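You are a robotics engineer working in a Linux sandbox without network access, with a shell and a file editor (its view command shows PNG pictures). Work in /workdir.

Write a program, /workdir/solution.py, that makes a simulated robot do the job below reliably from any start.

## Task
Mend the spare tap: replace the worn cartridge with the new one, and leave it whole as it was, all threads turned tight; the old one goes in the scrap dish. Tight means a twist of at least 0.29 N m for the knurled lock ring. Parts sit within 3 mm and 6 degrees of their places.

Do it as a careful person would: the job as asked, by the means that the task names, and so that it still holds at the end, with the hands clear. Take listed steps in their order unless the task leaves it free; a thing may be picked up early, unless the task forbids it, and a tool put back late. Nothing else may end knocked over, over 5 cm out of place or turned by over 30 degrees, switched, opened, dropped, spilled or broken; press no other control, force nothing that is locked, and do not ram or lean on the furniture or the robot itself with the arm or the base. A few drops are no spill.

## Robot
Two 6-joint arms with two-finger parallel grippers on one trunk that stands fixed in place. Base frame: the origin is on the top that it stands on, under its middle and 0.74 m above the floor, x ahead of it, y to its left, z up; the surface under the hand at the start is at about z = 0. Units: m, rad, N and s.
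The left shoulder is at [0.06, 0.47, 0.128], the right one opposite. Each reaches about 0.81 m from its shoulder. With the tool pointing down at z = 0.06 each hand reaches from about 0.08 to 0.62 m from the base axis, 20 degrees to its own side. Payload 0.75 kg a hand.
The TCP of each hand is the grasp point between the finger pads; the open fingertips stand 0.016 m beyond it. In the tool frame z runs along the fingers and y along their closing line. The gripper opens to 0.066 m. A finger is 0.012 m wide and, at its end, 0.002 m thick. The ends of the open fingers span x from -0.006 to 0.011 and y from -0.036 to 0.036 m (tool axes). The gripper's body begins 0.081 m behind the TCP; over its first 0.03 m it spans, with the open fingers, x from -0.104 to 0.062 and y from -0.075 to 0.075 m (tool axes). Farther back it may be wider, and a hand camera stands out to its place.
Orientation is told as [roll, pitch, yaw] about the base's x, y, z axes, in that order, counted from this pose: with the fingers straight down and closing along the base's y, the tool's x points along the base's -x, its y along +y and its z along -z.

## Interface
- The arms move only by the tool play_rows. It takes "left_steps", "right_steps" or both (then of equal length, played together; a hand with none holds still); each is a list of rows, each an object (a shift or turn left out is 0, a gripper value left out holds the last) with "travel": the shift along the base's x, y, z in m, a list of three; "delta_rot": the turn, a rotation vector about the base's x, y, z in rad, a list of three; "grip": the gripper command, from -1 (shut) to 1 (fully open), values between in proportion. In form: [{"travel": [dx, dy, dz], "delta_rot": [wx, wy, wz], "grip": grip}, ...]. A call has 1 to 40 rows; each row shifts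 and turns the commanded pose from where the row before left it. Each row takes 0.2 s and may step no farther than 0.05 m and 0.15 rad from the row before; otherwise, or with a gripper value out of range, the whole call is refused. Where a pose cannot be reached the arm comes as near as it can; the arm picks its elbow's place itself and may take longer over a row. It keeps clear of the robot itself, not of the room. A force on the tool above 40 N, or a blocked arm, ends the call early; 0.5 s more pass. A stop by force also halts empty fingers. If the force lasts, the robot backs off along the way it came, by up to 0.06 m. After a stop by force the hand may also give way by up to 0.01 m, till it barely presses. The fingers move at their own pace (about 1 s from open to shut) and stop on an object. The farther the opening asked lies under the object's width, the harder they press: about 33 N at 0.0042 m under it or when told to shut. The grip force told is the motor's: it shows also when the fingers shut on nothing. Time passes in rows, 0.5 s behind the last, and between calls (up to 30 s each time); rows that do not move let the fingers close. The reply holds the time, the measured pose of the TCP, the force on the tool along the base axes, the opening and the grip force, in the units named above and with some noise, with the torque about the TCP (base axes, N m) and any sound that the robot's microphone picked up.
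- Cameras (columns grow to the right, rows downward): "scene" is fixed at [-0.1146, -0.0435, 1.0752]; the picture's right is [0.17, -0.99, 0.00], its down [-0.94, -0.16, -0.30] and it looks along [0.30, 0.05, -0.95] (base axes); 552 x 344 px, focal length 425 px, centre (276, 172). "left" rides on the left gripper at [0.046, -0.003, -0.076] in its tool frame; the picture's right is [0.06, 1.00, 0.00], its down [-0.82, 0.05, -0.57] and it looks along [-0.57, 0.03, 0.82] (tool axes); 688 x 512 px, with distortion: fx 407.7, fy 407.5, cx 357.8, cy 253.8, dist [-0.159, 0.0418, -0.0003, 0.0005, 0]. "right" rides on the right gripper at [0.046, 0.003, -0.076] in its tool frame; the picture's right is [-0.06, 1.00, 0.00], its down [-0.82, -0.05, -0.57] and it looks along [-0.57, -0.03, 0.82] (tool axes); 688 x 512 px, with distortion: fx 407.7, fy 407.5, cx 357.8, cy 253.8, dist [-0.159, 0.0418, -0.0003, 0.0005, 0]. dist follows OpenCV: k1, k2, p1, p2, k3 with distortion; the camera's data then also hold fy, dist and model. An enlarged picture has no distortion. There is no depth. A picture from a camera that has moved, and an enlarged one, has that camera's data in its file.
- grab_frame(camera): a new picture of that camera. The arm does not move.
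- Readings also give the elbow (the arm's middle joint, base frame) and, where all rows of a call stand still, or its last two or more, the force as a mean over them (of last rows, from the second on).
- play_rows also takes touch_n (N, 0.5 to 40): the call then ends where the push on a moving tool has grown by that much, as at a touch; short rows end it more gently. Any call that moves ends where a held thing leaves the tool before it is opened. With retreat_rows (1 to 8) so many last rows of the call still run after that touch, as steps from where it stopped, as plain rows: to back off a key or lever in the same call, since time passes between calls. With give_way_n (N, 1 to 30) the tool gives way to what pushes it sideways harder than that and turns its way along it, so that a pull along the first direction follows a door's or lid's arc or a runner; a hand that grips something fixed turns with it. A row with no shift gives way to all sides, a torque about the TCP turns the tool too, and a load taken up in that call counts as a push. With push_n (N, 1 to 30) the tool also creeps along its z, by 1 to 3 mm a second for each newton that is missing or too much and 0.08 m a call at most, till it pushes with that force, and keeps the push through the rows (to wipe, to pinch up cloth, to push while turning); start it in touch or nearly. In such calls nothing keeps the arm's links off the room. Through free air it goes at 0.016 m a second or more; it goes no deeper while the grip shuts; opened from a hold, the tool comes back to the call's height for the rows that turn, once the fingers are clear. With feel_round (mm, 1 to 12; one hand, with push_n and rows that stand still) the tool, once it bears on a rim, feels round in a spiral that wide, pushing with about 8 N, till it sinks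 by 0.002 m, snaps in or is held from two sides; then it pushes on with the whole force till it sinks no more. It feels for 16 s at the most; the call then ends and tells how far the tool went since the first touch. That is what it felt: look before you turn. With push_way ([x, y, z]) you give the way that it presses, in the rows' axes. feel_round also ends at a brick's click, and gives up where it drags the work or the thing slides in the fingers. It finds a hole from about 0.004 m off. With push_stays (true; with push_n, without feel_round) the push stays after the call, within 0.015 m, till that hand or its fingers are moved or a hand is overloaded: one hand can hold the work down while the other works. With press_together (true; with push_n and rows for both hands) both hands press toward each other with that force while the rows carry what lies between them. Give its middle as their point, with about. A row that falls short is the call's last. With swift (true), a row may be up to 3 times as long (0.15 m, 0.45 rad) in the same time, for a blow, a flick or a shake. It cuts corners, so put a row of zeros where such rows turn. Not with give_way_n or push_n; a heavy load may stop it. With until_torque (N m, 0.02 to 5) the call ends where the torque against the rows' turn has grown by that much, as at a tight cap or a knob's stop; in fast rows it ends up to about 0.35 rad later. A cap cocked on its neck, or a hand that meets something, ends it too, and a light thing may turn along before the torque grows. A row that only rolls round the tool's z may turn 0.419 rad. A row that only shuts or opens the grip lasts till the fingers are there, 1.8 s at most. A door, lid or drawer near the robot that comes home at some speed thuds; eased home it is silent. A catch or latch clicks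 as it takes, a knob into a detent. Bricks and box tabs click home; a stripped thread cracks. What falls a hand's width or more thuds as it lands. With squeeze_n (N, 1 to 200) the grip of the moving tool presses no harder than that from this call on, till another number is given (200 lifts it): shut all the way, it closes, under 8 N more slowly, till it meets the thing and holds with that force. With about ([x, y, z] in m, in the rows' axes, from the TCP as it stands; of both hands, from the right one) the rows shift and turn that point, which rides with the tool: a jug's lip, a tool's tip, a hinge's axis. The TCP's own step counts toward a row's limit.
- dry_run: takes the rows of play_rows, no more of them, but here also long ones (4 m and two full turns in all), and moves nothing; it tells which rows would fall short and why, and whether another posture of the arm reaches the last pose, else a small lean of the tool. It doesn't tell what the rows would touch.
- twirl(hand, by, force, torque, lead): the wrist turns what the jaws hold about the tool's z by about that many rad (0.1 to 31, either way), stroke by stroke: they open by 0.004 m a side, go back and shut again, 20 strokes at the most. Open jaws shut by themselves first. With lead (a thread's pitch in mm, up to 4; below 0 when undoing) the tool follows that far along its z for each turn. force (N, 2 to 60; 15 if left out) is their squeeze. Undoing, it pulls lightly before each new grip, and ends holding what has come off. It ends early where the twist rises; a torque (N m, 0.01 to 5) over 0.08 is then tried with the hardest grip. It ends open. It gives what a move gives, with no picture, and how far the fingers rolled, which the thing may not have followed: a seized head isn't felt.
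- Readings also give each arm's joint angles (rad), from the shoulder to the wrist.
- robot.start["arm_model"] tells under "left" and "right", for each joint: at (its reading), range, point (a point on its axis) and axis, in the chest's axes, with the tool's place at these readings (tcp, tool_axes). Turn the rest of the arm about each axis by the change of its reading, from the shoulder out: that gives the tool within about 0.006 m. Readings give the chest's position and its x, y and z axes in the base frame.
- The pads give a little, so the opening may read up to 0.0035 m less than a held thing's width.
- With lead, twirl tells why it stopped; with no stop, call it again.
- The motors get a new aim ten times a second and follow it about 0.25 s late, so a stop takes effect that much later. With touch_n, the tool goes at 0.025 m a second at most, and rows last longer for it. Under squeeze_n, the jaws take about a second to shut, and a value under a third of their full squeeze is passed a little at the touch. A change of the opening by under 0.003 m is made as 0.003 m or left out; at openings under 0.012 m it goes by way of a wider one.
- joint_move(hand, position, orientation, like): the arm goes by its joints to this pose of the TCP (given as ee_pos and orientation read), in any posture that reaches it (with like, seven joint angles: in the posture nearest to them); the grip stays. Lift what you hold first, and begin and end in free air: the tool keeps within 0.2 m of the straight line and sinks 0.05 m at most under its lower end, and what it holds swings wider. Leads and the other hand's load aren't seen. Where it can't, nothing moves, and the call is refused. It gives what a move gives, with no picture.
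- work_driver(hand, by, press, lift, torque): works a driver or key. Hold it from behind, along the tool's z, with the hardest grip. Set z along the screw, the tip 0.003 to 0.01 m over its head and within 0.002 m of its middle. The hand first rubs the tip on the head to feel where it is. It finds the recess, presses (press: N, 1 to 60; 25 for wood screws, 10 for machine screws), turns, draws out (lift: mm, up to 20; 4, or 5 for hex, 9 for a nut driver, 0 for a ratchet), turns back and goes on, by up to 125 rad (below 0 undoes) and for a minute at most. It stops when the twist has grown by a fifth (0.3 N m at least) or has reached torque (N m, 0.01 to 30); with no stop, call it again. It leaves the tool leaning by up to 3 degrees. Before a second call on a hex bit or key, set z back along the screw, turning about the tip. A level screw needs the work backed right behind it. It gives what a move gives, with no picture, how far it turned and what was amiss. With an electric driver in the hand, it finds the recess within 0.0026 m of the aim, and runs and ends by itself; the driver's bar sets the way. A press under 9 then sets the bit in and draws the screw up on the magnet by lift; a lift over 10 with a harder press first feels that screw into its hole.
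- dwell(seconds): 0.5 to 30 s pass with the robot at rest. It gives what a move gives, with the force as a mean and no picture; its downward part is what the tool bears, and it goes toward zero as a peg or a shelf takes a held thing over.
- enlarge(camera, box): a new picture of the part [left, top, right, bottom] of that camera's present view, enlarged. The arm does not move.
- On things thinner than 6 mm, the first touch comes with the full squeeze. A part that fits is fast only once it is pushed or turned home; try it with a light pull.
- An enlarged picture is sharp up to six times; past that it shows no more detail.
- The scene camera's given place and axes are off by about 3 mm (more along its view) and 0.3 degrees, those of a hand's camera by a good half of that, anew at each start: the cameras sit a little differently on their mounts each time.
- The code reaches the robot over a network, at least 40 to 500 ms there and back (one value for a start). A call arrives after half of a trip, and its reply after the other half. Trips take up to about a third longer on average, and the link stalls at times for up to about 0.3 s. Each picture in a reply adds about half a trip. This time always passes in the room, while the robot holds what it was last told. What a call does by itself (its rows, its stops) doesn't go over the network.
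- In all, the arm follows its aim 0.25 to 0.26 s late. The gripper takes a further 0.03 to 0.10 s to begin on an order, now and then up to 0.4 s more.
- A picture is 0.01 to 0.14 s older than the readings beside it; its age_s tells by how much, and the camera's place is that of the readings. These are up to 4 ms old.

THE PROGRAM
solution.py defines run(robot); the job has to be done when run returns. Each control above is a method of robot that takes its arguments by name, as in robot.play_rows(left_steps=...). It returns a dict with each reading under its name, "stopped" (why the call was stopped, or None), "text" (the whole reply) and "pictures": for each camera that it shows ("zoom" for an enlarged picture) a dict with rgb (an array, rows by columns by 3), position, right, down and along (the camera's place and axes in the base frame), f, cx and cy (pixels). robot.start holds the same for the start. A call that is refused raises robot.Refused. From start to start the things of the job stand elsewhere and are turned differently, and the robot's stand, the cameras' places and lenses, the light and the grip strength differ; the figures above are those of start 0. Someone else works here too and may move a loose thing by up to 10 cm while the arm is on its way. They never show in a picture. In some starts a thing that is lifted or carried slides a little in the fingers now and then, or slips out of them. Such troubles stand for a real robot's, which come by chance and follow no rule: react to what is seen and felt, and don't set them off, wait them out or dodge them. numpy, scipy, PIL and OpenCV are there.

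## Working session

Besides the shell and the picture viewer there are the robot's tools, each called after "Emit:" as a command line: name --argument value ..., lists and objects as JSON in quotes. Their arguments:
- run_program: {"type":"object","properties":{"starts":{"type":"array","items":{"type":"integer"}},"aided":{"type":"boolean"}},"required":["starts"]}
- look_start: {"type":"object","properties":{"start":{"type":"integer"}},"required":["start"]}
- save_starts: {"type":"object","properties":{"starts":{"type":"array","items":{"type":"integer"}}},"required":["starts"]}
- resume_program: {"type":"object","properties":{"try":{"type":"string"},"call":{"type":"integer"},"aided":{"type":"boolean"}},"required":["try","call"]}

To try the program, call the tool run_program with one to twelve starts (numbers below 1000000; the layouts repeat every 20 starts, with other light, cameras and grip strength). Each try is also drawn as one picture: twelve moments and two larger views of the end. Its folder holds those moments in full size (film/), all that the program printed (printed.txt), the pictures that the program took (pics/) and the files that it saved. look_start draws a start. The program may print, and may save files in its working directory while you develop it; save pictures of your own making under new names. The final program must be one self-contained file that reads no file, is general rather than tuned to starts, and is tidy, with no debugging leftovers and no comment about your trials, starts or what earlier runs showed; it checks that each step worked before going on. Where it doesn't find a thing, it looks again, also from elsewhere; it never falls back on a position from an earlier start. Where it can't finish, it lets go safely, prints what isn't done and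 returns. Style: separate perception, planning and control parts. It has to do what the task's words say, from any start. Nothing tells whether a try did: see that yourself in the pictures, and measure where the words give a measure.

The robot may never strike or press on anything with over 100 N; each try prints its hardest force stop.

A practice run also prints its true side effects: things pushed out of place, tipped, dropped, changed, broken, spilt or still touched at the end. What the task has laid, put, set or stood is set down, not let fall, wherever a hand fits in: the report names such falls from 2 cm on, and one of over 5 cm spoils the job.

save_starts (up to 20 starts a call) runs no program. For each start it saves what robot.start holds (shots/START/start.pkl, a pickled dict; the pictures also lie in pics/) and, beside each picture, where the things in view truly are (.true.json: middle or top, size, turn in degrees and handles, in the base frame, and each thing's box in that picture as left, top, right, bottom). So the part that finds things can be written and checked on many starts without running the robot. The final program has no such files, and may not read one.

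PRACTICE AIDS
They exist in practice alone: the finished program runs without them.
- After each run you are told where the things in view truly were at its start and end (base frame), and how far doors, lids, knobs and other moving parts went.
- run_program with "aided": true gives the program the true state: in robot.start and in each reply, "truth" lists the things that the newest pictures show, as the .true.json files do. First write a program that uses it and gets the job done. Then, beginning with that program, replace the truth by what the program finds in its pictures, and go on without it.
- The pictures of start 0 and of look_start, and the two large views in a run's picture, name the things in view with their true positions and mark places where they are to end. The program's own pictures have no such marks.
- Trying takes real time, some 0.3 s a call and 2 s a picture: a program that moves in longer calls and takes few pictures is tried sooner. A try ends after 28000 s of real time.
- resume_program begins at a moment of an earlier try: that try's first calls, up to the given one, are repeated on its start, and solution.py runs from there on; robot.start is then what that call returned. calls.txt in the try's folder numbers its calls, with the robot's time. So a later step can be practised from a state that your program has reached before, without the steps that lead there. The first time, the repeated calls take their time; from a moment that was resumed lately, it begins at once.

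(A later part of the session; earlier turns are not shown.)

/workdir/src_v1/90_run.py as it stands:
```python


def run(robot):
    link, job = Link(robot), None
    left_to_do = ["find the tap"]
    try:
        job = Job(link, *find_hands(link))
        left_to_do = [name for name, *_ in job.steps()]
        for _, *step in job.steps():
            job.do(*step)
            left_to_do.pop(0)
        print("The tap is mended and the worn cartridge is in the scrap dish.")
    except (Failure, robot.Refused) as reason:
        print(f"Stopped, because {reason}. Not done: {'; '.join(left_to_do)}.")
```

```bash
cd /workdir && cat src/50_job.py src/90_run.py
```

```text
# =============================================================================
# Control: handling the parts
# =============================================================================

class Worker:
    """Finds, takes, carries and fits parts, and keeps track of where they are."""

    def __init__(self, link, left, right):
        self.link, self.left, self.right = link, left, right
        self.places = {part: upright(part.seat * UP) for part in (*RESTS, WORN)}
        self.stand, self.picture = ORIGIN, None
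        self.seats = {}      # each part's place in the stand's frame, as it was seen before it came off
        self.fast = set()    # the parts that were snapped home or turned tight
        self.mishaps = []    # the tool's poses at which something went wrong

    def other(self, hand):
        return self.right if hand is self.left else self.left

    def planner(self):
        fixtures = [(TAP_SHAPE, self.stand), (WALL_SHAPE, self.stand), *((PEG_SHAPE, upright(peg)) for peg in PEGS)]
        held = [hand.grip.part for hand in (self.left, self.right) if hand.grip]
        lost = [part for part in (*RESTS, WORN, NEW) if part not in self.places and part not in held]
        return Planner(fixtures, self.places, lost, self.mishaps)

    # ---- looking

    def things(self, but=None):
        """The shapes and poses of what may hide something."""
        held = [(hand.grip.part, hand.pose @ hand.grip.hold) for hand in (self.left, self.right) if hand.grip]
        known = [(part.shape, pose) for part, pose in [*self.places.items(), *held] if part is not but]
        return [(TAP_SHAPE, self.stand)] + known

    def note(self, part, pose):
        self.places[part] = upright(pose.p, pose.yaw * bool(part.shape.period)) if stands(pose) else pose

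    def look(self, hand):
        """A hand's picture; what sits on the tap follows the stand to where that is seen."""
        self.picture = hand.look(self.things())
        shift, self.stand = hand.calibration.stand @ self.stand.inverse(), hand.calibration.stand
        for part, place in self.places.items():
            if on_tap(place):
                self.note(part, shift @ place)
        return self.picture

    def watch(self, hand, but=None):
        """A hand's picture, in which it also looks whether the loose things around have been moved."""
        picture = self.look(hand)
        for part, place in self.places.items():
            near = level_distance(place.p, hand.pose.p) < 2 * Planner.NUDGE
            if near and hand.fitted and not on_tap(hand.pose) and not on_tap(place) and part is not but:
                others = self.things(but=part)
                if find_near(picture, part.shape, place, others).share < 0.5:
                    moved = find_standing(picture, part.shape, place.p, Planner.NUDGE, others)
                    if moved.merit(0.8) > 0.65:
                        self.note(part, moved.pose)
        return picture

    def spot(self, part, picture):
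        """Looks for a part where it should be, and else for it standing anywhere; tells whether it was found."""
        others, sighting = self.things(but=part), Sighting()
        if part in self.places:
            sighting = find_near(picture, part.shape, self.places.pop(part), others)
        if sighting.share < 0.6:
            elsewhere = find_standing(picture, part.shape, picture.pose.apply(150 * MM * UP), 200 * MM, others)
            if elsewhere.merit(0.7) >= max(0.6, sighting.share + 0.08):
                sighting = elsewhere
            elif sighting.share < 0.42:
                return False
        self.note(part, sighting.pose)
        return True

    def search(self, hand, part):
        """Looks for a lost part from one place after another, till the pictures agree on where and how it lies."""
        pictures, poses, sighting = [], [], Sighting()
        nearest_first = sorted(lookouts(hand), key=lambda pose: np.linalg.norm(pose.p - hand.pose.p))
        for looker, pose in [*((hand, pose) for pose in nearest_first),
                             *((self.other(hand), pose) for pose in lookouts(self.other(hand)))]:
            if looker.can_be_at(pose) and sighting.merit(1.7) < 0.62:
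                self.travel(looker, pose, opening=None if looker.grip else FULL_OPENING)
                picture = self.look(looker)
                if looker.fitted:
                    pictures.append(picture)
                    sighting = find_fallen(pictures, part.shape, poses, self.stand.apply(part.seat * UP), self.things())
        if sighting.merit(1.7) < 0.5:
            raise Failure(f"the {part} is not to be found")
        self.note(part, sighting.pose)

    def hand_for(self, part):
        """The hand that holds a part or can take it."""
        usual = self.right if part in (WORN, NEW) else self.left
        hands = usual, self.other(usual)
        if not any(hand.grip for hand in hands):
            if part not in self.places:
                self.search(usual, part)
            hands = (hand for hand in hands if self.planner().best_grip(hand, part, self.places[part]))
            return next(hands, usual)
        return next(hand for hand in hands if hand.grip)

    def approach(self, hand, part):
        """Brings the open hand over a part and looks at it; gives the grip to take it with, if there is one."""
        def hover_for(grip):
            place = self.places[part]
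            return self.planner().way_out(grip.tool_for(place) if grip else tool_pose(place.p, hand.facing))[-1]

        def distance(pose):
            return hand.pose.distance_to(pose, 30 * MM, 0.2)

        for _ in range(6):
            grip = self.planner().best_grip(hand, part, self.places[part])
            hover, opening = hover_for(grip), (grip or part).opening
            if max(distance(hover), abs(hand.arm.opening - opening)) > 5 * MM:
                self.travel(hand, hover, opening=opening)
            if not self.spot(part, self.watch(hand, but=part)):
                raise Setback(f"the {part} is not where it should be")
            planner = self.planner()
            allowed = not grip or planner.allows(hand, grip, self.places[part], planner.relief(but=part))
            if allowed and distance(hover_for(grip)) < 6 * MM:
                return grip
        raise Setback(f"the {part} does not stay where it is seen")

    def update_hold(self, hand, picture):
        part, hold = hand.grip.part, hand.grip.hold
        sighting = find_held(picture, part.shape, hand.pose, hold, self.things(but=part))
        if sighting.share >= 0.5:
            slide = hold.twist_to(hand.pose.inverse() @ sighting.pose)
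            within_noise = np.linalg.norm(slide[:3]) < 2.5 * MM and np.linalg.norm(slide[3:5]) < 3 * DEG
            hand.grip = replace(hand.grip, hold=hold.moved(slide * (0.5 if within_noise else 1.0)))

    # ---- moving

    @staticmethod
    def check_width(hand, part):
        if abs(hand.arm.opening - (hand.grip or part).width) > 4 * MM:
            hand.grip = None
            raise Setback(f"the {part} is not in the fingers")

    def travel(self, hand, goal, **options):
        """Goes through the free air to goal, when the other hand has made way."""
        other = self.other(hand)
        if abs(other.pose.p[1]) < 260 * MM:
            other.move(*self.planner().route(other, lookouts(other)[0]))
        hand.move(*self.planner().route(hand, goal), **options)
        if hand.grip:
            self.check_width(hand, hand.grip.part)

    def rise(self, hand, start=None, **options):
        """Goes into the free air from where it is or should be: up with a part, else back along the fingers."""
        planner, start = self.planner(), start or hand.pose
        goal = planner.above(start, hand.grip) if hand.grip else planner.way_out(start)[-1]
        hand.move(goal, speed=10 * MM, **options)
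        hand.arm.regain_aim()

    def back_off(self, hand):
        with contextlib.suppress(Setback):
            if hand.grip:
                self.check_width(hand, hand.grip.part)
        with contextlib.suppress(Setback):
            self.rise(hand, opening=None if hand.grip else min(hand.arm.opening + 18 * MM, FULL_OPENING), free=False)

    @staticmethod
    def come_down(hand, grasp, opening):
        """Puts the open fingers round a part."""
        def left():
            return (grasp.p - hand.pose.p) @ grasp.R[:, 2]

        hand.settle(grasp.shifted(-left() * grasp.R[:, 2]), within=2 * MM)
        hand.move(grasp, speed=8 * MM, opening=opening)
        if left() > 3 * MM:
            hand.move(grasp, speed=4 * MM, free=False)
        if left() > 3 * MM:
            raise Setback("the fingers do not get round the part")
        hand.settle(grasp)

    def pull(self, hand, forces):
        """Pulls straight up, harder and harder; tells whether the hand came up."""
        start = hand.pose
        for force in forces:
            hand.move(start.shifted(4 * MM * UP), speed=4 * MM, free=False, push=force * UP)
            if hand.pose.p[2] > start.p[2] + 2.5 * MM:
                return True
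        return False

    def pick(self, hand, grip):
        part, place = grip.part, self.places[grip.part]
        grasp = grip.tool_for(place)
        self.fast.discard(part)
        if on_tap(place):
            self.seats.setdefault(part, hand.calibration.stand.inverse() @ place)
        if on_tap(place) and part is LOCK and place.p[2] < LOCK.seat + THREAD_LENGTH + 3 * MM:
            self.unscrew(hand)
            grasp = tool_pose(np.r_[place.p[:2], hand.pose.p[2]], hand.pose.yaw)
        else:
            self.come_down(hand, grasp, grip.opening)
            hand.arm.shut(part.squeeze)
        hold = hand.pose.inverse() @ self.places[part]
        hand.grip = replace(grip, hold=hold.shifted((grip.hold.p - hold.p) * [0, 1, 0]))
        self.check_width(hand, part)
        del self.places[part]
        if on_tap(place) and not self.pull(hand, (0, 6, 11, 16, 21)):
            self.places[part], hand.grip = place, None
            raise Setback(f"the {part} does not come off")
        self.rise(hand, grasp, free=False)
        self.check_width(hand, part)

    def put(self, hand, wanted):
        """Sets the carried part down in the pose that wanted gives, or else where it can be taken better."""
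        part = hand.grip.part
        for attempt in range(6):
            planner = self.planner()
            target = planner.placing(hand, wanted())
            release = hand.grip.tool_for(target)
            hover = planner.above(release, hand.grip)
            if attempt and hand.pose.distance_to(hover, 50 * MM, 0.3) < 5 * MM:
                break
            self.travel(hand, hover)
            self.update_hold(hand, self.watch(hand))
        else:
            raise Setback(f"the {part} does not lie still in the fingers")
        in_tap, guided = on_tap(target), on_tap(target) or on_peg(target)
        entry = release.shifted((part.entry - target.p[2] if in_tap else 12 * MM) * UP)
        hand.settle(hover, within=2 * MM)
        hand.move(entry, speed=8 * MM)
        self.check_width(hand, part)
        hand.settle(entry, within=0.7 * MM if in_tap else 1.2 * MM)
        self.link.sounds = ""
        left = hand.lower(release.shifted(-MM * UP), mm(1.5, 3) if guided else ())
        self.check_width(hand, part)
        if left > (7 if guided else 15) * MM:
            raise Setback(f"the {part} does not go down")
        if in_tap and part is not LOCK:
            hand.move(release.shifted(-MM * UP), free=False, push=-5 * UP)
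        self.listen(part)
        self.note(part, target if stands(target) else settled(part.shape, target))
        opening, hand.grip = hand.grip.opening, None
        self.rise(hand, opening=opening)
        if not stands(self.places[part]):
            del self.places[part]

    def transfer(self, hand, part, wanted, arrived):
        """Tells whether a part is seen to have arrived; if not, it is taken toward its wanted pose."""
        if not hand.grip:
            grip = self.approach(hand, part)
            if arrived(self.places[part]):
                return True
            if not grip:
                raise Failure(f"the {part} lies where the fingers cannot get at it")
            self.pick(hand, grip)
        self.put(hand, wanted)
        return False

    # ---- fastening

    def unscrew(self, hand):
        """Undoes the lock ring stroke by stroke, and ends holding it."""
        start = tool_pose(self.places[LOCK].p + LOCK.hold * UP, STROKE_FROM)
        gap = max(self.places[LOCK].p[2] - LOCK.seat - 1.5 * MM, 0)
        hand.move(start.raised_to(hand.pose.p[2]))
        self.come_down(hand, start, LOCK.opening)
        for _ in range(10):
            hand.arm.shut(LOCK.squeeze)
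            self.check_width(hand, LOCK)
            turned = self.run_up(hand)
            self.check_width(hand, LOCK)
            gap += STROKE / (2 * np.pi) * THREAD_PITCH
            if (gap > THREAD_LENGTH or not turned) and self.pull(hand, (0, 5, 10)):
                self.places[LOCK] = upright(hand.pose.p - LOCK.hold * UP)
                return
            if not turned:
                raise Setback("the lock ring does not turn")
            hand.arm.roll(-STROKE, opening=LOCK.opening)
            hand.settle(start.raised_to(LOCK.seat + LOCK.hold + min(gap, THREAD_LENGTH)))
        raise Failure("the lock ring does not come off its thread")

    @staticmethod
    def run_up(hand):
        """One stroke up the thread, which begins slowly; tells whether the ring yielded."""
        hand.arm.roll(STROKE / 5, SLOW_ROLL)
        if hand.arm.stopped or hand.arm.twist < -SEATED:
            return False
        hand.arm.roll(STROKE * 4 / 5, until_torque=TIGHT)
        return not hand.arm.stopped

    def screw(self, hand):
        """Turns the lock ring down its thread till it seats, and tightens it."""
        seated = tool_pose(self.places[LOCK].p, STROKE_FROM + STROKE).raised_to(LOCK.seat + LOCK.hold)
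        gap = np.clip(self.places[LOCK].p[2] - LOCK.seat, 0, THREAD_LENGTH)
        hand.move(seated.raised_to(hand.pose.p[2]))
        self.come_down(hand, seated.shifted(gap * UP), LOCK.opening)
        for _ in range(8):
            hand.arm.shut(LOCK.squeeze)
            self.check_width(hand, LOCK)
            if self.run_down(hand):
                self.tighten(hand)
                break
            gap = max(gap - STROKE / (2 * np.pi) * THREAD_PITCH, 0)
            hand.arm.roll(STROKE, opening=LOCK.opening)
            hand.settle(seated.shifted(gap * UP))
        self.places[LOCK] = upright(seated.p + (gap - LOCK.hold) * UP)
        self.rise(hand, opening=LOCK.opening)

    @staticmethod
    def run_down(hand):
        """One stroke down the thread, in pieces; tells whether it met the seat."""
        for piece, share in enumerate((0.04, 0.24, 0.24, 0.24, 0.24)):
            hand.arm.roll(-STROKE * share, SLOW_ROLL, **{"until_torque": SEATED} if piece else {})
            if hand.arm.stopped or hand.arm.twist > SEATED:
                return True
        return False

    def tighten(self, hand):
        """Turns on by small steps; the fingers may slide over the knurl before they bite."""
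        twists = []
        for _ in range(24):
            hand.arm.roll(-1.5 * DEG)
            twists.append(hand.arm.twist)
            if twists[-1] >= TIGHT + 0.08 or (len(twists) >= 4 and max(twists[-3:]) < FREE):
                break
        if max(twists[-12:]) >= TIGHT and twists[-1] >= FREE:
            print(f"The lock ring is tight: the wrist read {max(twists[-12:]):.2f} N m.")
            self.fast.add(LOCK)

    def snap(self, hand, part):
        """Presses on a part's top with the fingertips till it is heard to snap home."""
        place = self.places[part]
        top = part.seat + SNAPS[part][1] + FINGER_REACH
        touch = tool_pose(np.r_[place.p[:2], top], hand.pose.yaw)
        hand.move(touch.shifted(6 * MM * UP), speed=8 * MM, opening=SNAPS[part][0])
        hand.settle(touch.shifted(6 * MM * UP))
        for force in (16, 21, 26):
            hand.move(touch, speed=4 * MM, free=False, push=-force * UP)
            if self.listen(part):
                break
        hand.move(touch.shifted(6 * MM * UP), speed=4 * MM, free=False)
        self.rise(hand)

    def listen(self, part):
        """Notes and tells whether a part has snapped home since the sounds were cleared."""
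        if "snap" in self.link.sounds:
            self.fast.add(part)
        return part in self.fast


# =============================================================================
# The job
# =============================================================================

class Job(Worker):
    """The steps of the repair. Each tells whether it is seen to be done, and else works toward that."""

    def get_ready(self, hand, *parts):
        """Calibrates a hand from the end of the board inward, and finds parts on the way."""
        for pose in lookouts(hand)[:2]:
            self.travel(hand, pose)
            picture = self.look(hand)
            for part in parts:
                if part not in self.places:
                    self.spot(part, picture)
        for part in parts:
            if part not in self.places:
                self.search(hand, part)
        return hand.fitted

    def take_off(self, part):
        hand = self.hand_for(part)
        rest = upright(RESTS[part] if hand is self.left else SPARE_SPOTS[0] * [1, -1, 1])
        return self.transfer(hand, part, lambda: rest, lambda place: stands(place) and abs(place.p[1]) > 135 * MM)

    def scrap(self, part):
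        def in_dish():
            if DISH in self.places and level_distance(hand.pose.p, self.places[DISH].p) < 35 * MM:
                self.spot(DISH, self.picture)
            if DISH not in self.places:
                self.search(hand, DISH)
            place = self.places[DISH].p
            return upright(np.r_[place[:2], ground_under(place) + DISH_FLOOR])

        def arrived(place):
            return level_distance(place.apply(part.shape.middle), in_dish().p) < 28 * MM

        hand = self.hand_for(part)
        return self.transfer(hand, part, in_dish, arrived)

    def fit(self, part):
        def seat(above):
            seen = self.seats[WORN if part is NEW else part]
            keyed = seen.yaw - wrap(seen.yaw, np.pi / 2)    # the lugs and the square stem allow only quarter turns
            return hand.calibration.stand @ upright(np.r_[seen.p[:2], part.seat + above], keyed)

        hand = self.hand_for(part)
        loose = THREAD_LENGTH if part is LOCK and part not in self.fast else 0.0
        if not self.transfer(hand, part, lambda: seat(loose), lambda place: is_at(part, place, seat(0), loose)):
            return False
        if part in self.fast or part not in (LOCK, *SNAPS):
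            return True
        if part is LOCK:
            self.screw(hand)
        else:
            self.snap(hand, part)
        return False

    def withdraw(self):
        """Sets down what a hand may still hold, and takes both hands away."""
        for hand in sorted((self.left, self.right), key=lambda hand: not hand.grip):
            if hand.grip:
                self.put(hand, lambda: upright(SPARE_SPOTS[0] * [1, hand.sign, 1]))
            self.travel(hand, lookouts(hand)[0], opening=FULL_OPENING)
        return True

    def steps(self):
        """What is to be done, each with its method and that method's arguments."""
        return [("find the new cartridge and the dish", self.get_ready, self.right, NEW, DISH),
                ("find the tap", self.get_ready, self.left),
                *((f"take off the {part}", self.take_off, part) for part in RESTS),
                ("put the worn cartridge in the scrap dish", self.scrap, WORN),
                ("fit the new cartridge", self.fit, NEW),
                *((f"put back the {part}", self.fit, part) for part in reversed(RESTS)),
                ("take the hands away", self.withdraw)]

    def do(self, step, *arguments):
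        self.mishaps = []
        for _ in range(12):
            try:
                if step(*arguments):
                    return
            except Setback as setback:
                print(f"Trying again: {setback}.")
                hand = self.left if self.link.side == "left" else self.right
                self.mishaps.append(hand.pose)
                self.back_off(hand)
        raise Failure("it went wrong again and again")


def find_hands(link):
    """Finds the bench with the scene camera, if need be with the arms out of its way."""
    arms = Arm(link, "left"), Arm(link, "right")
    bench = find_bench(Picture(link.state["pictures"]["scene"]))
    for x, y in ((0.3, 0.4), (0.2, 0.3)):
        if bench is None:
            for arm, sign in zip(arms, (1, -1)):
                arm.jump(tool_pose((x, sign * y, 0.3), -sign * np.pi / 2))
        for camera in ("scene", "right", "left"):
            bench = bench or find_bench(link.picture(camera))
    if bench is None:
        raise Failure("the tap's board is not to be seen")
    hands = [Hand(arm, bench) for arm in arms]
    for hand in hands:
        ready = bench @ lookouts(hand)[0].raised_to(0.24)
        hand.arm.jump(tool_pose(ready.p, ready.yaw))
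    return hands


def run(robot):
    link, job, left_to_do = Link(robot), None, ["find the tap's board", "all of the repair"]
    try:
        job = Job(link, *find_hands(link))
        left_to_do = [name for name, *_ in job.steps()]
        for _, *step in job.steps():
            job.do(*step)
            left_to_do.pop(0)
        print("The tap is mended and the worn cartridge is in the scrap dish.")
    except (Failure, Setback) as reason:
        print(f"Stopped, because {reason}. Not done: {'; '.join(left_to_do)}.")
        if job:
            with contextlib.suppress(Failure):
                job.do(job.withdraw)
```

```bash
cd /workdir && cat src/00_head.py src/10_model.py; cat dev/harness.py
```

```text
"""Replace the cartridge of the spare tap.

The tap is taken apart from the top down, the cartridges are swapped and the
parts go back on in the order of the leaflet.

All places are given in the bench frame: its origin lies on the table under the
tap's axis, x points to the tap's back plate, y along the board to the pegs, z up.
"""
import collections
import contextlib
import copy
import functools
import itertools
from dataclasses import dataclass, replace

import cv2
import numpy as np
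from scipy.spatial import ConvexHull
from scipy.spatial.distance import cdist
from scipy.spatial.transform import Rotation

MM = 0.001
DEG = np.pi / 180
UP = np.array([0.0, 0.0, 1.0])
FINGERS_DOWN = np.diag([-1.0, 1.0, -1.0])


class Failure(Exception):
    """A step that cannot be finished."""


class Setback(Exception):
    """A step that went wrong and can be tried again."""


# =============================================================================
# Geometry
# =============================================================================

def mm(*values):
    return np.array(values, float) * MM


def unit(vectors):
    return vectors / (np.linalg.norm(vectors, axis=-1, keepdims=True) + 1e-12)


def level_distance(a, b):
    return np.linalg.norm((a - b)[..., :2], axis=-1)


def turn(rotvec):
    return cv2.Rodrigues(np.array(rotvec, float))[0]


def rotvec_of(matrix):
    return Rotation.from_matrix(matrix).as_rotvec()


def wrap(angle, period=2 * np.pi):
    return (angle + period / 2) % period - period / 2


@dataclass
class Pose:
    """A place p and the axes R (as columns) of a frame."""
    p: np.ndarray
    R: np.ndarray

    def __matmul__(self, other):
        return Pose(self.p + self.R @ other.p, self.R @ other.R)

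    def inverse(self):
        return Pose(-self.R.T @ self.p, self.R.T)

    def apply(self, points):
        return np.asarray(points) @ self.R.T + self.p

    def moved(self, twist):
        """Shifted by twist[:3] and turned about its own place by twist[3:]."""
        return Pose(self.p + twist[:3], turn(twist[3:]) @ self.R)

    def shifted(self, shift):
        return Pose(self.p + shift, self.R)

    def twist_to(self, other):
        return np.r_[other.p - self.p, rotvec_of(other.R @ self.R.T)]

    def distance_to(self, other, lever, upward=1.0):
        """How far another pose is, where a turn counts as its way on a lever, and height only in part."""
        return np.linalg.norm(self.twist_to(other) * [1, 1, upward, lever, lever, lever])

    def angle_to(self, other):
        return np.linalg.norm(self.twist_to(other)[3:])

    def raised_to(self, height):
        return Pose(np.r_[self.p[:2], height], self.R)

    def turned(self, angle):
        """Turned about the upright through its own place."""
        return Pose(self.p, turn(angle * UP) @ self.R)

    @property
    def yaw(self):
        return np.arctan2(-self.R[0, 1], self.R[1, 1])

    @property
    def tilt(self):
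        """The angle between its z and the upright."""
        return np.arccos(np.clip(self.R[2, 2], -1, 1))


ORIGIN = Pose(np.zeros(3), np.eye(3))


def upright(place, yaw=0.0):
    return Pose(np.array(place, float), turn(yaw * UP))


def swing(angle):
    """A turn about y, the line along which the fingers close."""
    return ORIGIN.moved(np.array([0, 0, 0, 0, angle, 0]))


def tool_pose(place, yaw):
    """The tool at a place with its fingers straight down."""
    return Pose(np.array(place, float), turn(yaw * UP) @ FINGERS_DOWN)


def lattice(reach, step):
    """Level shifts on a square grid."""
    ticks = np.arange(-round(reach / step), round(reach / step) + 1) * step
    return np.stack(np.meshgrid(ticks, ticks, [0.0]), -1).reshape(-1, 3)


def spins(period, step):
    """Turns about the upright, a step apart, that fill a period."""
    return [turn(angle * UP) for angle in np.arange(0, period - 1e-6 if period else step, step)]


# =============================================================================
# Models of the bench and the robot
# =============================================================================

BOARD_TOP = 9 * MM
BOARD_X, BOARD_Y = mm(-115.1, 84.8), 335.4 * MM
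PLATE_X, PLATE_Y, PLATE_TOP = mm(-55.1, 70), 109.5 * MM, 16.4 * MM
WALL_FRONT, WALL_TOP = 64.6 * MM, 108.6 * MM
BODY_DOTS = {"red": mm(12, 60, 86.9), "blue": mm(12, -60, 86.9)}

# A finger at full opening, in the tool frame: three edges at its tip with their free sides.
FULL_OPENING = 66 * MM
FINGER_REACH = 16 * MM
PINCH = 9 * MM    # how far beyond the TCP the pads pinch
FINGER_EDGES = ((mm(8.15, 34.5, 16.1), mm(10.55, 39.8, 4.1), (1, 0, 1)),
                (mm(6.7, 33, 16.1), mm(-1.9, 33, 16.1), (0, -1, 0)),
                (mm(-1.9, 33, 16.1), mm(-8.7, 34.8, -4.9), (-0.3, -1, 0)))
# Corners of two convex pieces that cover a finger and its carriage in the hand's picture.
FINGER_HULLS = (mm((8, 33, 17), (8, 36, 17), (-3, 33, 17), (-22, 34, -40), (20, 66, -44), (0, 66, -44)),
                mm((20, 37, -44), (20, 66, -44), (-22, 34, -40), (10, 66, -62), (-22, 34, -62)))
# Cuts through a finger: z, then from and to which x, and from and to which y beyond half the opening.
FINGER_CUTS = mm((-75, -20, 20, 8, 28), (-50, -26, 28, 6, 28), (-5, -9, 12, 2, 10), (16, -3, 8, 0, 2))
# The gripper's rail, camera, motor, bracket and wrist: from and to which x, y and z.
HAND_BOXES = mm(((-21, 21), (-77, 77), (-100, -75)), ((20, 62), (-12, 12), (-95, -72)),
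                ((-40, 14), (-30, 30), (-137, -100)), ((-112, -40), (-26, 26), (-138, -97)),
                ((-37, 37), (-37, 37), (-230, -137)))
GAZE = np.array([-0.57, 0.0, 0.82])    # where a hand's camera looks, in the tool's axes
STEEP = 0.45    # the least downward part of that at which its picture shows the bench well

JOINTS = [0, 1, 3, 4, 5, 6]
STIFFNESS = np.array([150.0, 300.0, 300.0, 40.0, 70.0, 20.0])    # N m / rad
SWING_LIMIT = 1.338    # past this angle of the first joint the arm meets the robot's body
ELBOW_ROOM = 85 * MM    # how far the left elbow may stand out past its shoulder, toward the room's wall


def ground_under(places):
    """The height of the stand's plate, the board or the table at each place."""
    x, y = places[..., 0], abs(places[..., 1])
    return np.select([(x > PLATE_X[0]) & (x < PLATE_X[1]) & (y < PLATE_Y),
                      (x > BOARD_X[0]) & (x < BOARD_X[1]) & (y < BOARD_Y)], [PLATE_TOP, BOARD_TOP], 0.0)


def surroundings(places):
    """The height to stay above at each place, for the leaflet behind the board and the basket beside it."""
    x, y = places[..., 0], places[..., 1]
    leaflet = np.clip((x - 100 * MM) / np.tan(20 * DEG), 0, 265 * MM) * (abs(y) < 305 * MM)
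    return np.maximum(leaflet, 100 * MM * (y < -385 * MM) * (x > 40 * MM))


class Chain:
    """An arm's kinematics as the robot reckons them."""

    def __init__(self, start, side):
        model = start["arm_model"][side]
        chest = Pose(np.array(start["chest position"]), np.array(start["chest axes"], float).T)
        self.at = np.array(model["at"])[JOINTS]
        self.limits = np.array(model["range"])[JOINTS]
        self.points = chest.apply(np.array(model["point"])[JOINTS])
        self.axes = unit(np.array(model["axis"])[JOINTS] @ chest.R.T)
        u, _, vt = np.linalg.svd(np.array(model["tool_axes"]).T)
        self.tool = chest @ Pose(np.array(model["tcp"]), u @ vt)

    def forward(self, q):
        """The tool's pose and its Jacobian."""
        link, points, axes = ORIGIN, [], []
        for point, axis, angle in zip(self.points, self.axes, q - self.at):
            points.append(link.apply(point))
            axes.append(link.R @ axis)
            rotation = turn(axis * angle)
            link = link @ Pose(point - rotation @ point, rotation)
        pose = link @ self.tool
        return pose, np.hstack([np.cross(axes, pose.p - np.array(points)), axes]).T


def levers(q):
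    """How far the upper arm and the forearm each reach out level."""
    return 0.3 * np.sin(q[1]) + 0.06 * np.cos(q[1]), 0.3 * np.sin(q[1] + q[2])


# ---- development only
import pickle, os, time
np.set_printoptions(precision=1,suppress=True,linewidth=200)
TN={'handle':'tap handle','cover dome':'cover dome','heat limit ring':'heat limit ring','lock ring':'knurled lock ring','thrust ring':'thrust ring','worn cartridge':'worn cartridge','new cartridge':'new cartridge','scrap dish':'scrap dish'}
S6=np.r_[[1000]*3,[57.3]*3]
class Spy:
    def __init__(s,robot,n0=0):
        s.robot=robot; s.start=robot.start; s.log=[]; s.n=n0; s.truth={}; s.fresh=set(); s.t=0
        s.take(robot.start)
    def take(s,r):
        if r.get('pictures'): s.fresh=set()
        for t in r.get('truth',[]):
            if 'size' in t and 'centre' in t:
                o=s.truth.get(t['name']); s.truth[t['name']]=t; s.fresh.add(t['name'])
                if o and t['name'] in('tap stand','tap parts board','scrap dish','tap leaflet','washing basket') and (np.linalg.norm(np.subtract(o['centre'],t['centre']))>0.0015 or o['yaw']!=t['yaw']): print('  MOVED',s.n,t['name'],np.subtract(t['centre'],o['centre'])*1000,t['yaw']-o['yaw'])
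    def __getattr__(s,name):
        f=getattr(s.robot,name)
        if name=='Refused': return f
        def g(**kw):
            r=f(**kw); s.n+=1; s.t=r.get('t',s.t)
            d={k:v for k,v in r.items() if k!='pictures'}
            d['pictures']={c:{k:v for k,v in p.items() if k!='rgb'} for c,p in r.get('pictures',{}).items()}
            s.log.append((s.n,name,kw,d)); s.take(r)
            if r.get('stopped'): print('  !',s.n,r['stopped'][:150])
            if r.get('heard'): print('  ~',s.n,r['heard'])
            for k in r:
                if 'short' in k or 'reach' in k or 'leant' in k: print('  SHORT',s.n,k,str(r[k])[:200])
            return r
        return g
def P(pose): return f"{pose.p*1000} yaw {np.degrees(pose.yaw):.1f} tilt {np.degrees(pose.R[:2,2])}"
def show(h,tag=''):
    a=h.arm; print('   ',SPY.n,tag,P(h.pose),'F',np.round(a.reading('wrist_force')),'T',a.twist,'w %.1f'%(a.opening*1000),a.reading('finger_force'))
def truth_of(part):
    t=SPY.truth.get(TN[part.name])
    if t is None or t['name'] not in SPY.fresh: return None,0
    c=np.array(t['centre'])-TRUE0; yaw=np.radians(t['yaw']+90)
    if part is HANDLE: return upright([c[0]+0.033*np.cos(yaw),c[1]+0.033*np.sin(yaw),c[2]-0.0158],yaw),t['tilt']
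    return upright([c[0],c[1],c[2]-t['size'][2]/2],yaw),t['tilt']
def versus(part,pose):
    t,tilt=truth_of(part)
    if t is None: return ''
    if pose is None: return f'TRUE {P(t)[:-12]} tilt {tilt}'
    d=t.twist_to(pose)*S6
    return f"err {d[:3]}"+(f" {np.degrees(wrap(pose.yaw-t.yaw,part.shape.period)):.1f}" if part.shape.period else f" (yaw {np.degrees(t.yaw):.0f})")+(f' truetilt {tilt}' if tilt>1 else '')
def around(owner,name):
    def deco(fn):
        if owner is None: old=globals()[name]; globals()[name]=lambda *a,**k: fn(old,*a,**k)
        else: old=getattr(owner,name); setattr(owner,name,lambda *a,**k: fn(old,*a,**k))
    return deco
BYSHAPE={p.shape:p for p in (HANDLE,DOME,LIMIT,LOCK,WASHER,WORN,NEW,DISH)}
LAST={}
@around(None,'fit_camera')
def _(f,*a):
    r=f(*a); LAST['fit']=r; return r
@around(Hand,'look')
def _(f,h,things):
    pre=h.pose; pic=f(h,things); r=LAST['fit']; d=pre.twist_to(h.pose)*S6; LAST['pic']=pic; LAST['mount']=(flat(h.mount),h.arm.opening,h.arm.side)
    print(f"  look {SPY.n} {h.arm.side[0]} at {np.round(h.pose.p*1000).astype(int)} {'' if h.fitted else 'NOFIT '}{r.inliers} {r.share:.2f} inn {d[:3]} st {h.calibration.state[18:]*[1000,1000,57]}"+('' if h.mount else ' NOMOUNT')); return pic
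def _finder(name):
    @around(None,name)
    def _(f,picture,shape,*a):
        t0=time.process_time(); s=f(picture,shape,*a); p=BYSHAPE[shape]; extra=''
        if name=='find_held' and s.pose is not None: extra=f" slide {a[1].twist_to(a[0].inverse()@s.pose)*S6}"
        import sys as _s; w=_s._getframe(2).f_code.co_name=='watch'
        if not(w and s.merit(0.8)<0.4): print(f"    {'W' if w else ''}{name[5:]} {p} {s.share:.2f} {s.views*100:.0f} {'' if s.pose is None else s.pose.p*1000} {versus(p,s.pose)}{extra}"+(f' {time.process_time()-t0:.0f}s' if time.process_time()-t0>1 else '')); LAST['s']=s
        if HOOK: HOOK(name,picture,shape,a,s)
        if name=='find_fallen': picture=picture[-1]; a=a[1:]
        CASES.append(dict(n=SPY.n,kind=name,part=p.name,cam=(picture.pose.p,picture.pose.R),mount=LAST.get('mount'),args=flat(a),found=flat(s.pose),share=s.share,views=s.views,truth=SPY.truth.get(TN[p.name]) if TN[p.name] in SPY.fresh else None,origin=TRUE0))
        return s
HOOK=None; CASES=[]
def flat(a):
    if isinstance(a,Pose): return ('pose',a.p,a.R)
    if isinstance(a,Shape): return ('shape',BYSHAPE[a].name if a in BYSHAPE else 'tap')
    if isinstance(a,(list,tuple)): return [flat(x) for x in a]
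    return a
for _n in ('find_near','find_standing','find_held','find_fallen'): _finder(_n)
@around(Hand,'lower')
def _(f,h,goal,*a):
    n=SPY.n; r=f(h,goal,*a); print(f"    lower {r<0.003} calls {n}-{SPY.n} miss {goal.twist_to(h.pose)*S6} F {np.round(h.arm.reading('wrist_force'))}"); return r
@around(Worker,'pull')
def _(f,w,h,forces):
    n=SPY.n; r=f(w,h,forces); print(f"    pull {r} x{SPY.n-n} w {h.arm.opening*1000:.1f} grip {h.arm.reading('finger_force')}"); return r
@around(Arm,'roll')
def _(f,a,angle,*b,**k):
    q=a.q[5]; f(a,angle,*b,**k)
    if k.get('opening') is None: print(f" [{SPY.n}: {np.degrees(a.q[5]-q):.0f} T{a.twist} w{a.opening*1000:.1f}]",end='')
    else: print()
@around(Arm,'follow')
def _(f,a,path,**k):
    f(a,path,**k)
    if k.get('push') is not None and k['push'][2]<-10: print(f"    push {SPY.n} {k['push'][2]} F {np.round(a.reading('wrist_force'))} miss {(a.pose.p-a.chain.forward(path[-1])[0].p)*1000}")
def TP(t):
    d=-t.R[2]; return f"{np.round(t.p*1000).astype(int)} yaw {np.degrees(t.yaw):.0f} pitch {np.degrees(np.arctan2(d[0],d[2])):.0f} roll {np.degrees(np.arcsin(d[1])):.0f}"
@around(Worker,'pick')
def _(f,w,h,g):
    print(f"  {'ODD' if g.cost>=USUAL else ''}pick {SPY.n} {h.arm.side[0]} {g.part} w{g.width*1000:.0f} cost {g.cost:.0f} {TP(g.tool_for(w.places[g.part]))}"); f(w,h,g)
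@around(Planner,'placing')
def _(f,pl,h,wanted):
    t0=time.process_time(); r=f(pl,h,wanted); odd=np.linalg.norm(r.p-wanted.p)>1e-6
    print(f"  {'ODD' if odd else ''}placing {SPY.n} {TP(h.grip.tool_for(r))} tilt {np.degrees(r.tilt):.0f} {time.process_time()-t0:.1f}s"); return r
class _Pk(pickle.Pickler):
    def persistent_id(s,o):
        if isinstance(o,Spy): return 'spy'
        if isinstance(o,Part): return 'p:'+o.name
        if isinstance(o,type) and globals().get(o.__name__) is o and o.__module__==Pose.__module__: return 'c:'+o.__name__
class _Un(pickle.Unpickler):
    def persistent_load(s,i): return SPY if i=='spy' else globals()[i[2:]] if i[0]=='c' else {p.name:p for p in BYSHAPE.values()}[i[2:]]
def checkpoint(obj,name):
    obj.link.state['pictures']={}; obj=copy.copy(obj); obj.picture=None
    with open(f'cp_{name}.pkl','wb') as f: _Pk(f).dump((SPY.n,obj,TRUE0,SPY.truth))
def restore(path):
    global TRUE0
    SPY.n,obj,TRUE0,SPY.truth=_Un(open(path,'rb')).load()
    return obj
def do_steps(job,first=0,last=99):
    for i,(name,*step) in enumerate(job.steps()):
        if first<=i<last:
            if SAVE: checkpoint(job,i)
            print(f'== {i} {name} (call {SPY.n}, t {SPY.t:.0f})'); job.do(*step)
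    print(f'== DONE (call {SPY.n}, t {SPY.t:.0f})')
    for k in TN.values():
        t=SPY.truth.get(k)
        if t: print('   end',k,(np.array(t['centre'])-TRUE0)*1000,t['yaw'],t['tilt'],np.array(t['foot_top_z'])*1000)
SAVE=True
def begin(robot):
    global SPY,TRUE0
    SPY=Spy(robot); TRUE0=np.zeros(3)
    if 'cover dome' in SPY.truth: TRUE0=np.array(SPY.truth['cover dome']['centre'])*[1,1,0]
    elif 'tap handle' in SPY.truth: TRUE0=np.array(SPY.truth['tap handle']['centre'])*[1,1,0]+[0.033,0,0]
    return SPY
def run(robot):
    import sys,traceback; sys.stdout=open('notes.txt','w',buffering=1)
    begin(robot); pickle.dump({k:v for k,v in robot.start.items() if k!='pictures'},open('start.pkl','wb'))
    try: main(SPY)
    except Exception: print(traceback.format_exc())
    finally: pickle.dump(SPY.log,open('log.pkl','wb')); pickle.dump(CASES,open('cases.pkl','wb'))
```

```bash
cd /workdir && cat dev/lib.py; cat dev/sim.py | head -80; cat src/30_calib.py; grep -n "== 7" -A 25 runs/043_start411/notes.txt | head -60
```

```text
import glob,json,pickle,os,sys,time
for _f in sorted(glob.glob('/workdir/src/[0-8]*.py')): exec(compile(open(_f).read(),_f,'exec'))
np.set_printoptions(precision=2,suppress=True,linewidth=200)
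def loadpic(f):
    d=json.load(open(f[:-3]+'json')); d['rgb']=cv2.imread(f)[...,::-1]; return Picture(d)
def bgr(p): return np.ascontiguousarray(np.clip(p.rgb,0,255).astype(np.uint8)[...,::-1])
def draw(im,uv,col=(0,255,0),r=1):
    for u in np.reshape(uv,(-1,2)):
        if np.isfinite(u).all() and abs(u).max()<4000: cv2.circle(im,(int(u[0]*8+.5),int(u[1]*8+.5)),int(r*8),col,-1,cv2.LINE_AA,3)
def sheet(ims,cols,f='/workdir/pics/z1.png',scale=1):
    ims=[cv2.resize(i,None,fx=scale,fy=scale,interpolation=cv2.INTER_AREA if scale<1 else cv2.INTER_CUBIC) for i in ims]
    H=max(i.shape[0] for i in ims);W=max(i.shape[1] for i in ims)
    ims=[np.pad(i,((0,H-i.shape[0]),(0,W-i.shape[1]),(0,0))) for i in ims]
    while len(ims)%cols: ims.append(ims[0]*0)
    cv2.imwrite(f,np.vstack([np.hstack(ims[i:i+cols]) for i in range(0,len(ims),cols)]))
def loadk(f):
    rgb,p,R,foc,c,d,m,t=pickle.load(open(f,'rb'));pic=Picture.__new__(Picture)
    pic.rgb=rgb.astype(np.float32);pic.size=np.array(rgb.shape[1::-1]);pic.pose=Pose(p,R);pic.focal=foc;pic.centre=c;pic.dist=d;pic.mask=m;pic.truth=t;pic.kept={};return pic
def rawpic(f):
    d=json.load(open(f[:-3]+'json')); d['rgb']=np.ascontiguousarray(cv2.imread(f)[...,::-1]); return d
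class Replay:
    """feeds back the recorded replies"""
    class Refused(Exception): pass
    def __init__(s,run):
        s.dir=d=sorted(glob.glob('/workdir/runs/'+run+'*'))[0]; s.log=pickle.load(open(d+'/log.pkl','rb')); s.i=0
        if os.path.exists(d+'/start.pkl'): s.start=pickle.load(open(d+'/start.pkl','rb'))
        else: s.start=pickle.load(open('/workdir/shots/%d/start.pkl'%(int(d.split('start')[-1])%20),'rb'))
        s.start['pictures']={c:rawpic(d+f'/pics/000_{c}.png') for c in ('scene','left','right')}
        s.files=[f for f in sorted(glob.glob(d+'/pics/*.png')) if not os.path.basename(f).startswith('000')]; s.k=0
    def __getattr__(s,name):
        def g(**kw):
            n,nm,k0,rep=s.log[s.i]; s.i+=1
            if nm!=name: raise SystemExit(f'replay diverged at {n}: {nm} vs {name}')
            rep=dict(rep)
            if name in('grab_frame','enlarge'):
                c,=rep['pictures']; rep['pictures']={c:dict(rep['pictures'][c],rgb=rawpic(s.files[s.k])['rgb'])}; s.k+=1
            return rep
        return g
exec(open('/workdir/dev/lib.py').read())
class Fake:
    class Refused(Exception): pass
    def __init__(s,n): s.start=pickle.load(open(f'/workdir/shots/{n}/start.pkl','rb'))
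Arm.q=property(lambda a:a._q)
def make(near=False):
    link=Link(Fake(0)); bench=upright((0.173,-0.02,0) if near else (0.223,0.03,0)); hands=[]
    for side in ('left','right'):
        a=Arm(link,side); a._q=np.array(a.reading('joint angles'))[JOINTS]; h=Hand(a,bench); hands.append(h)
        a._q=h.path([lookouts(h)[0]],0.05)[-1]
    job=Job(link,*hands); job.places[NEW]=upright(mm(45,-185,9),30*DEG); job.places[DISH]=upright(mm(-55,-275,9)); return job
def go(job,h,*goals):
    p=h.path(goals,0.035); assert p is not None,'unreachable'
    Q=np.array(p); h.arm._q=p[-1]
    return f"rows {len(p)} dq {np.degrees(abs(np.diff(Q,axis=0)).max()) if len(p)>1 else 0:.0f} q5 {np.degrees(Q[:,4].min()):.0f} elbow {max(-levers(q)[0]*abs(np.sin(q[0])) for q in p)*1000:.0f}"
def T(t):
    d=-t.R[2]; return f"{np.round(t.p*1000).astype(int)} yaw {np.degrees(t.yaw):.0f} pitch {np.degrees(np.arctan2(d[0],d[2])):.0f} roll {np.degrees(np.arcsin(d[1])):.0f}"
def carry(job,part,wanted,quiet=False):
    t0=time.time(); h=job.hand_for(part); pl=job.planner(); place=job.places[part]; g=pl.best_grip(h,part,place)
    if g is None: print('  NO GRIP',part,f'{time.time()-t0:.1f}s'); return None
    tool=g.tool_for(place); hov=pl.way_out(tool)[-1]; r=pl.route(h,hov); s=go(job,h,*r); go(job,h,tool)
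    if not quiet: print(f'  {h.arm.side[0]} pick {part} w{g.width*1000:.0f} cost {g.cost:.0f} at',T(tool),'hover',round(hov.p[2]*1000),len(r),s,f'{time.time()-t0:.1f}s')
    h.grip=g; del job.places[part]; pl=job.planner(); go(job,h,pl.above(tool,g)); t0=time.time()
    target=pl.placing(h,wanted); rel=g.tool_for(target); hov=pl.above(rel,g); r=pl.route(h,hov); s=go(job,h,*r); go(job,h,rel)
    job.note(part,target if stands(target) else settled(part.shape,target)); h.grip=None; go(job,h,job.planner().way_out(rel)[-1])
    if not quiet: print(f'    put',T(rel),'hover',round(hov.p[2]*1000),len(r),s,f'tilt {np.degrees(target.tilt):.0f}->{np.degrees(job.places[part].tilt):.0f} fall {target.apply(part.shape.corners)[:,2].min()*1000-9:.0f}',f'{time.time()-t0:.1f}s')
    return np.linalg.norm(target.p-wanted.p)<1e-6
# =============================================================================
# Perception: where the hands truly are
# =============================================================================

class Calibration:
    """Where a tool truly is in the bench frame, from its joint readings.

    A Kalman filter over joint offsets, joint flex, the bench's place, the tool's
    offset and the stand's place on the board; each picture of the bench updates it.
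    """
    FLEX, BENCH, TOOL, STAND = slice(6, 9), slice(9, 15), slice(15, 18), slice(18, 21)
    SPREAD = np.r_[[0.035] * 6, [0.03] * 3, [0.008] * 3, [0.006] * 3, [0.001] * 3, 0.002, 0.002, 0.01]
    WANDER = np.r_[[0.006] * 3, [0.012] * 3]    # of the bench's place, per metre of travel
    JITTER = np.r_[[0.0003] * 3, [0.001] * 3]
    CREEP = np.array([0.0004, 0.0004, 0.001])

    def __init__(self, chain, bench):
        self.chain, self.to_bench = chain, bench.inverse()
        self.state = np.zeros(len(self.SPREAD))
        self.covariance = np.diag(self.SPREAD ** 2)
        self.seen_from = None

    @property
    def stand(self):
        return stand_pose(self.state[self.STAND])

    def true_pose(self, q, state=None):
        state = self.state if state is None else state
        upper, fore = levers(q)
        shoulder, elbow, wrist = state[self.FLEX] * [upper + fore - 0.4, fore - 0.25, upper - 0.1]
        pose = self.to_bench @ self.chain.forward(q + state[:6] + [0, shoulder, elbow, 0, wrist, 0])[0]
        return pose.shifted(pose.R @ state[self.TOOL]).moved(state[self.BENCH])

    def joints_for(self, goal, q):
        """The joint readings near q at which the tool truly is at goal, or None.

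        Where the first joint would swing too far, the tool leans a little instead.
        """
        weights = np.array([1, 1, 1, 0.005, 0.005, 0.005])
        for _ in range(40):
            error = self.true_pose(q).twist_to(goal)
            jacobian = np.kron(np.eye(2), self.to_bench.R) @ self.chain.forward(q)[1]
            step = np.linalg.solve(jacobian.T @ jacobian + 1e-7 * np.eye(6), jacobian.T @ error)
            room = SWING_LIMIT - 0.002 - q[0]
            if step[0] > room:
                rest = weights * (error - room * jacobian[:, 0])
                step = np.r_[room, np.linalg.lstsq(weights[:, None] * jacobian[:, 1:], rest, rcond=None)[0]]
            q = q + step / max(1.0, abs(step).max() / 0.3)
            if abs(step).max() < 1e-4:
                inside = (q > self.chain.limits[:, 0] + 0.03) & (q < self.chain.limits[:, 1] - 0.03)
                return q if inside.all() and np.linalg.norm(error[3:]) < 0.3 else None
        return None

    def expect(self, q, mount, doubt):
        """The camera's expected pose, the Jacobian of a camera fit by the state, and the state's covariance."""
        camera = self.true_pose(q) @ mount
        steps = np.eye(len(self.state))
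        jacobian = np.array([camera.twist_to(self.true_pose(q, self.state + 1e-5 * s) @ mount) for s in steps]).T / 1e-5
        way = 0.0 if self.seen_from is None else np.linalg.norm(camera.p - self.seen_from)
        covariance = self.covariance.copy()
        covariance[self.BENCH, self.BENCH] += np.diag((self.WANDER * min(way, 0.15)) ** 2 + (doubt * self.JITTER) ** 2)
        covariance[self.STAND, self.STAND] += np.diag((doubt * self.CREEP) ** 2)
        return camera, np.vstack([jacobian, steps[self.STAND]]), covariance

    def update(self, picture, q, mount, things):
        """Fits the picture to the bench and learns from it; tells whether it fitted.

        A picture that does not fit is tried again on the notion that board or stand were pushed.
        """
        for doubt, least in ((1, 0.55), (20, 0.65)):
            camera, jacobian, covariance = self.expect(q, mount, doubt)
            spread = jacobian @ covariance @ jacobian.T
            fit = fit_camera(picture.at(camera), self.state[self.STAND], spread, things)
            if fit.inliers >= 25 and fit.share >= least:
                break
        else:
            return False
        gain = covariance @ jacobian.T @ np.linalg.inv(spread)
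        after = np.linalg.inv(np.linalg.inv(spread) + fit.information)
        self.covariance = covariance - gain @ (spread - after) @ gain.T
        self.state = self.state + gain @ fit.change
        left = (self.true_pose(q) @ mount).twist_to(camera.moved(fit.change[:6]))
        self.state[self.BENCH] += np.linalg.solve(jacobian[:6, self.BENCH], left)
        self.seen_from = camera.p
        return True


88:== 7 put the worn cartridge in the scrap dish (call 119, t 271)
89-  look 121 r at [ -1   0 191] 92 0.98 inn [-0.2  2.2 -0.2] st [ 0.2  0.5 -0. ]
90-    near worn cartridge 0.74 87 [-0.1  0.3 91.4] err [-0.1  1.3  0.9] 0.2
91-  pick 121 r worn cartridge w9 cost 0 [  0   0 166] yaw 90 pitch -0 roll -0
92-    pull True x1 w 9.1 grip 28.0
93-  ODDplacing 125 [  28 -250   84] yaw 90 pitch 0 roll 0 tilt 0 0.3s
94-  look 127 r at [  27 -250  165] 31 0.78 inn [-0.4 -0.6 -0.1] st [ 0.2  0.6 -0. ]
95-    Wnear scrap dish 1.00 59 [ -53.4 -276.1   12.4] err [ 1.6 -1.1  2.9] -0.1
96-    held worn cartridge 0.80 57 [  28.1 -250.3   92. ] err [0.1 0.7 1.5] -0.9 slide [-0.1 -0.6 -1.2  0.4 -0.   1.1]
97-  ODDplacing 127 [  28 -275   83] yaw 90 pitch 0 roll 0 tilt 0 0.2s
98-  look 129 r at [  27 -274  165] 28 0.70 inn [-0.1 -0.1 -0. ] st [ 0.2  0.7 -0. ]
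99-    Wnear scrap dish 0.98 75 [ -53.4 -276.4   12.4] err [ 1.6 -1.4  2.9] -0.0
100-    held worn cartridge 0.83 57 [  27.2 -274.4   91.3] err [ 0.2 -0.4  0.8] -0.7 slide [-0.  -0.2 -0.5  0.2 -0.   0.3]
101-  ODDplacing 129 [  28 -275   83] yaw 90 pitch 0 roll 0 tilt 0 0.2s
102-    lower True calls 130-133 miss [ 0.7 -0.4  1.8  0.1 -0.   0.1] F [ 2.  3. 12.]
103-  look 135 r at [  27 -276  108] 73 0.86 inn [ 0.3 -0.1 -0.1] st [ 0.4  0.8 -0. ]
104-    Wnear new cartridge 0.64 100 [  45.5 -182.4    7.8] err [ 0.5  2.6 -1.7] 1.0
105-    Wnear scrap dish 0.72 47 [ -54.5 -270.    11.5] err [0.5 5.  2. ] -0.9
106-    near worn cartridge 0.89 100 [  28.6 -275.3    9.3] err [-0.4  0.7 -0.2] -0.1
107-  pick 135 r worn cartridge w9 cost 0 [  29 -275   84] yaw 90 pitch -0 roll -0
108-  ODDplacing 138 [  28 -276   84] yaw 90 pitch 0 roll 0 tilt 0 0.2s
109-  look 140 r at [  28 -276  167] 29 0.71 inn [-0.1  0.1  0.2] st [ 0.4  0.7 -0. ]
110-    Wnear scrap dish 0.99 75 [ -53.3 -276.6   12.5] err [ 1.7 -1.6  3. ] 0.1
111-    held worn cartridge 0.82 56 [  27.5 -275.2   92.7] err [-0.5 -0.2  1.2] -0.8 slide [-0.   0.1 -0.9 -0.2 -0.1  0.7]
112-  ODDplacing 140 [  28 -276   84] yaw 90 pitch 0 roll 0 tilt 0 0.2s
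113-    lower True calls 141-144 miss [ 1.1  1.   1.6  0.2 -0.1  0.1] F [-0. -1.  8.]
```

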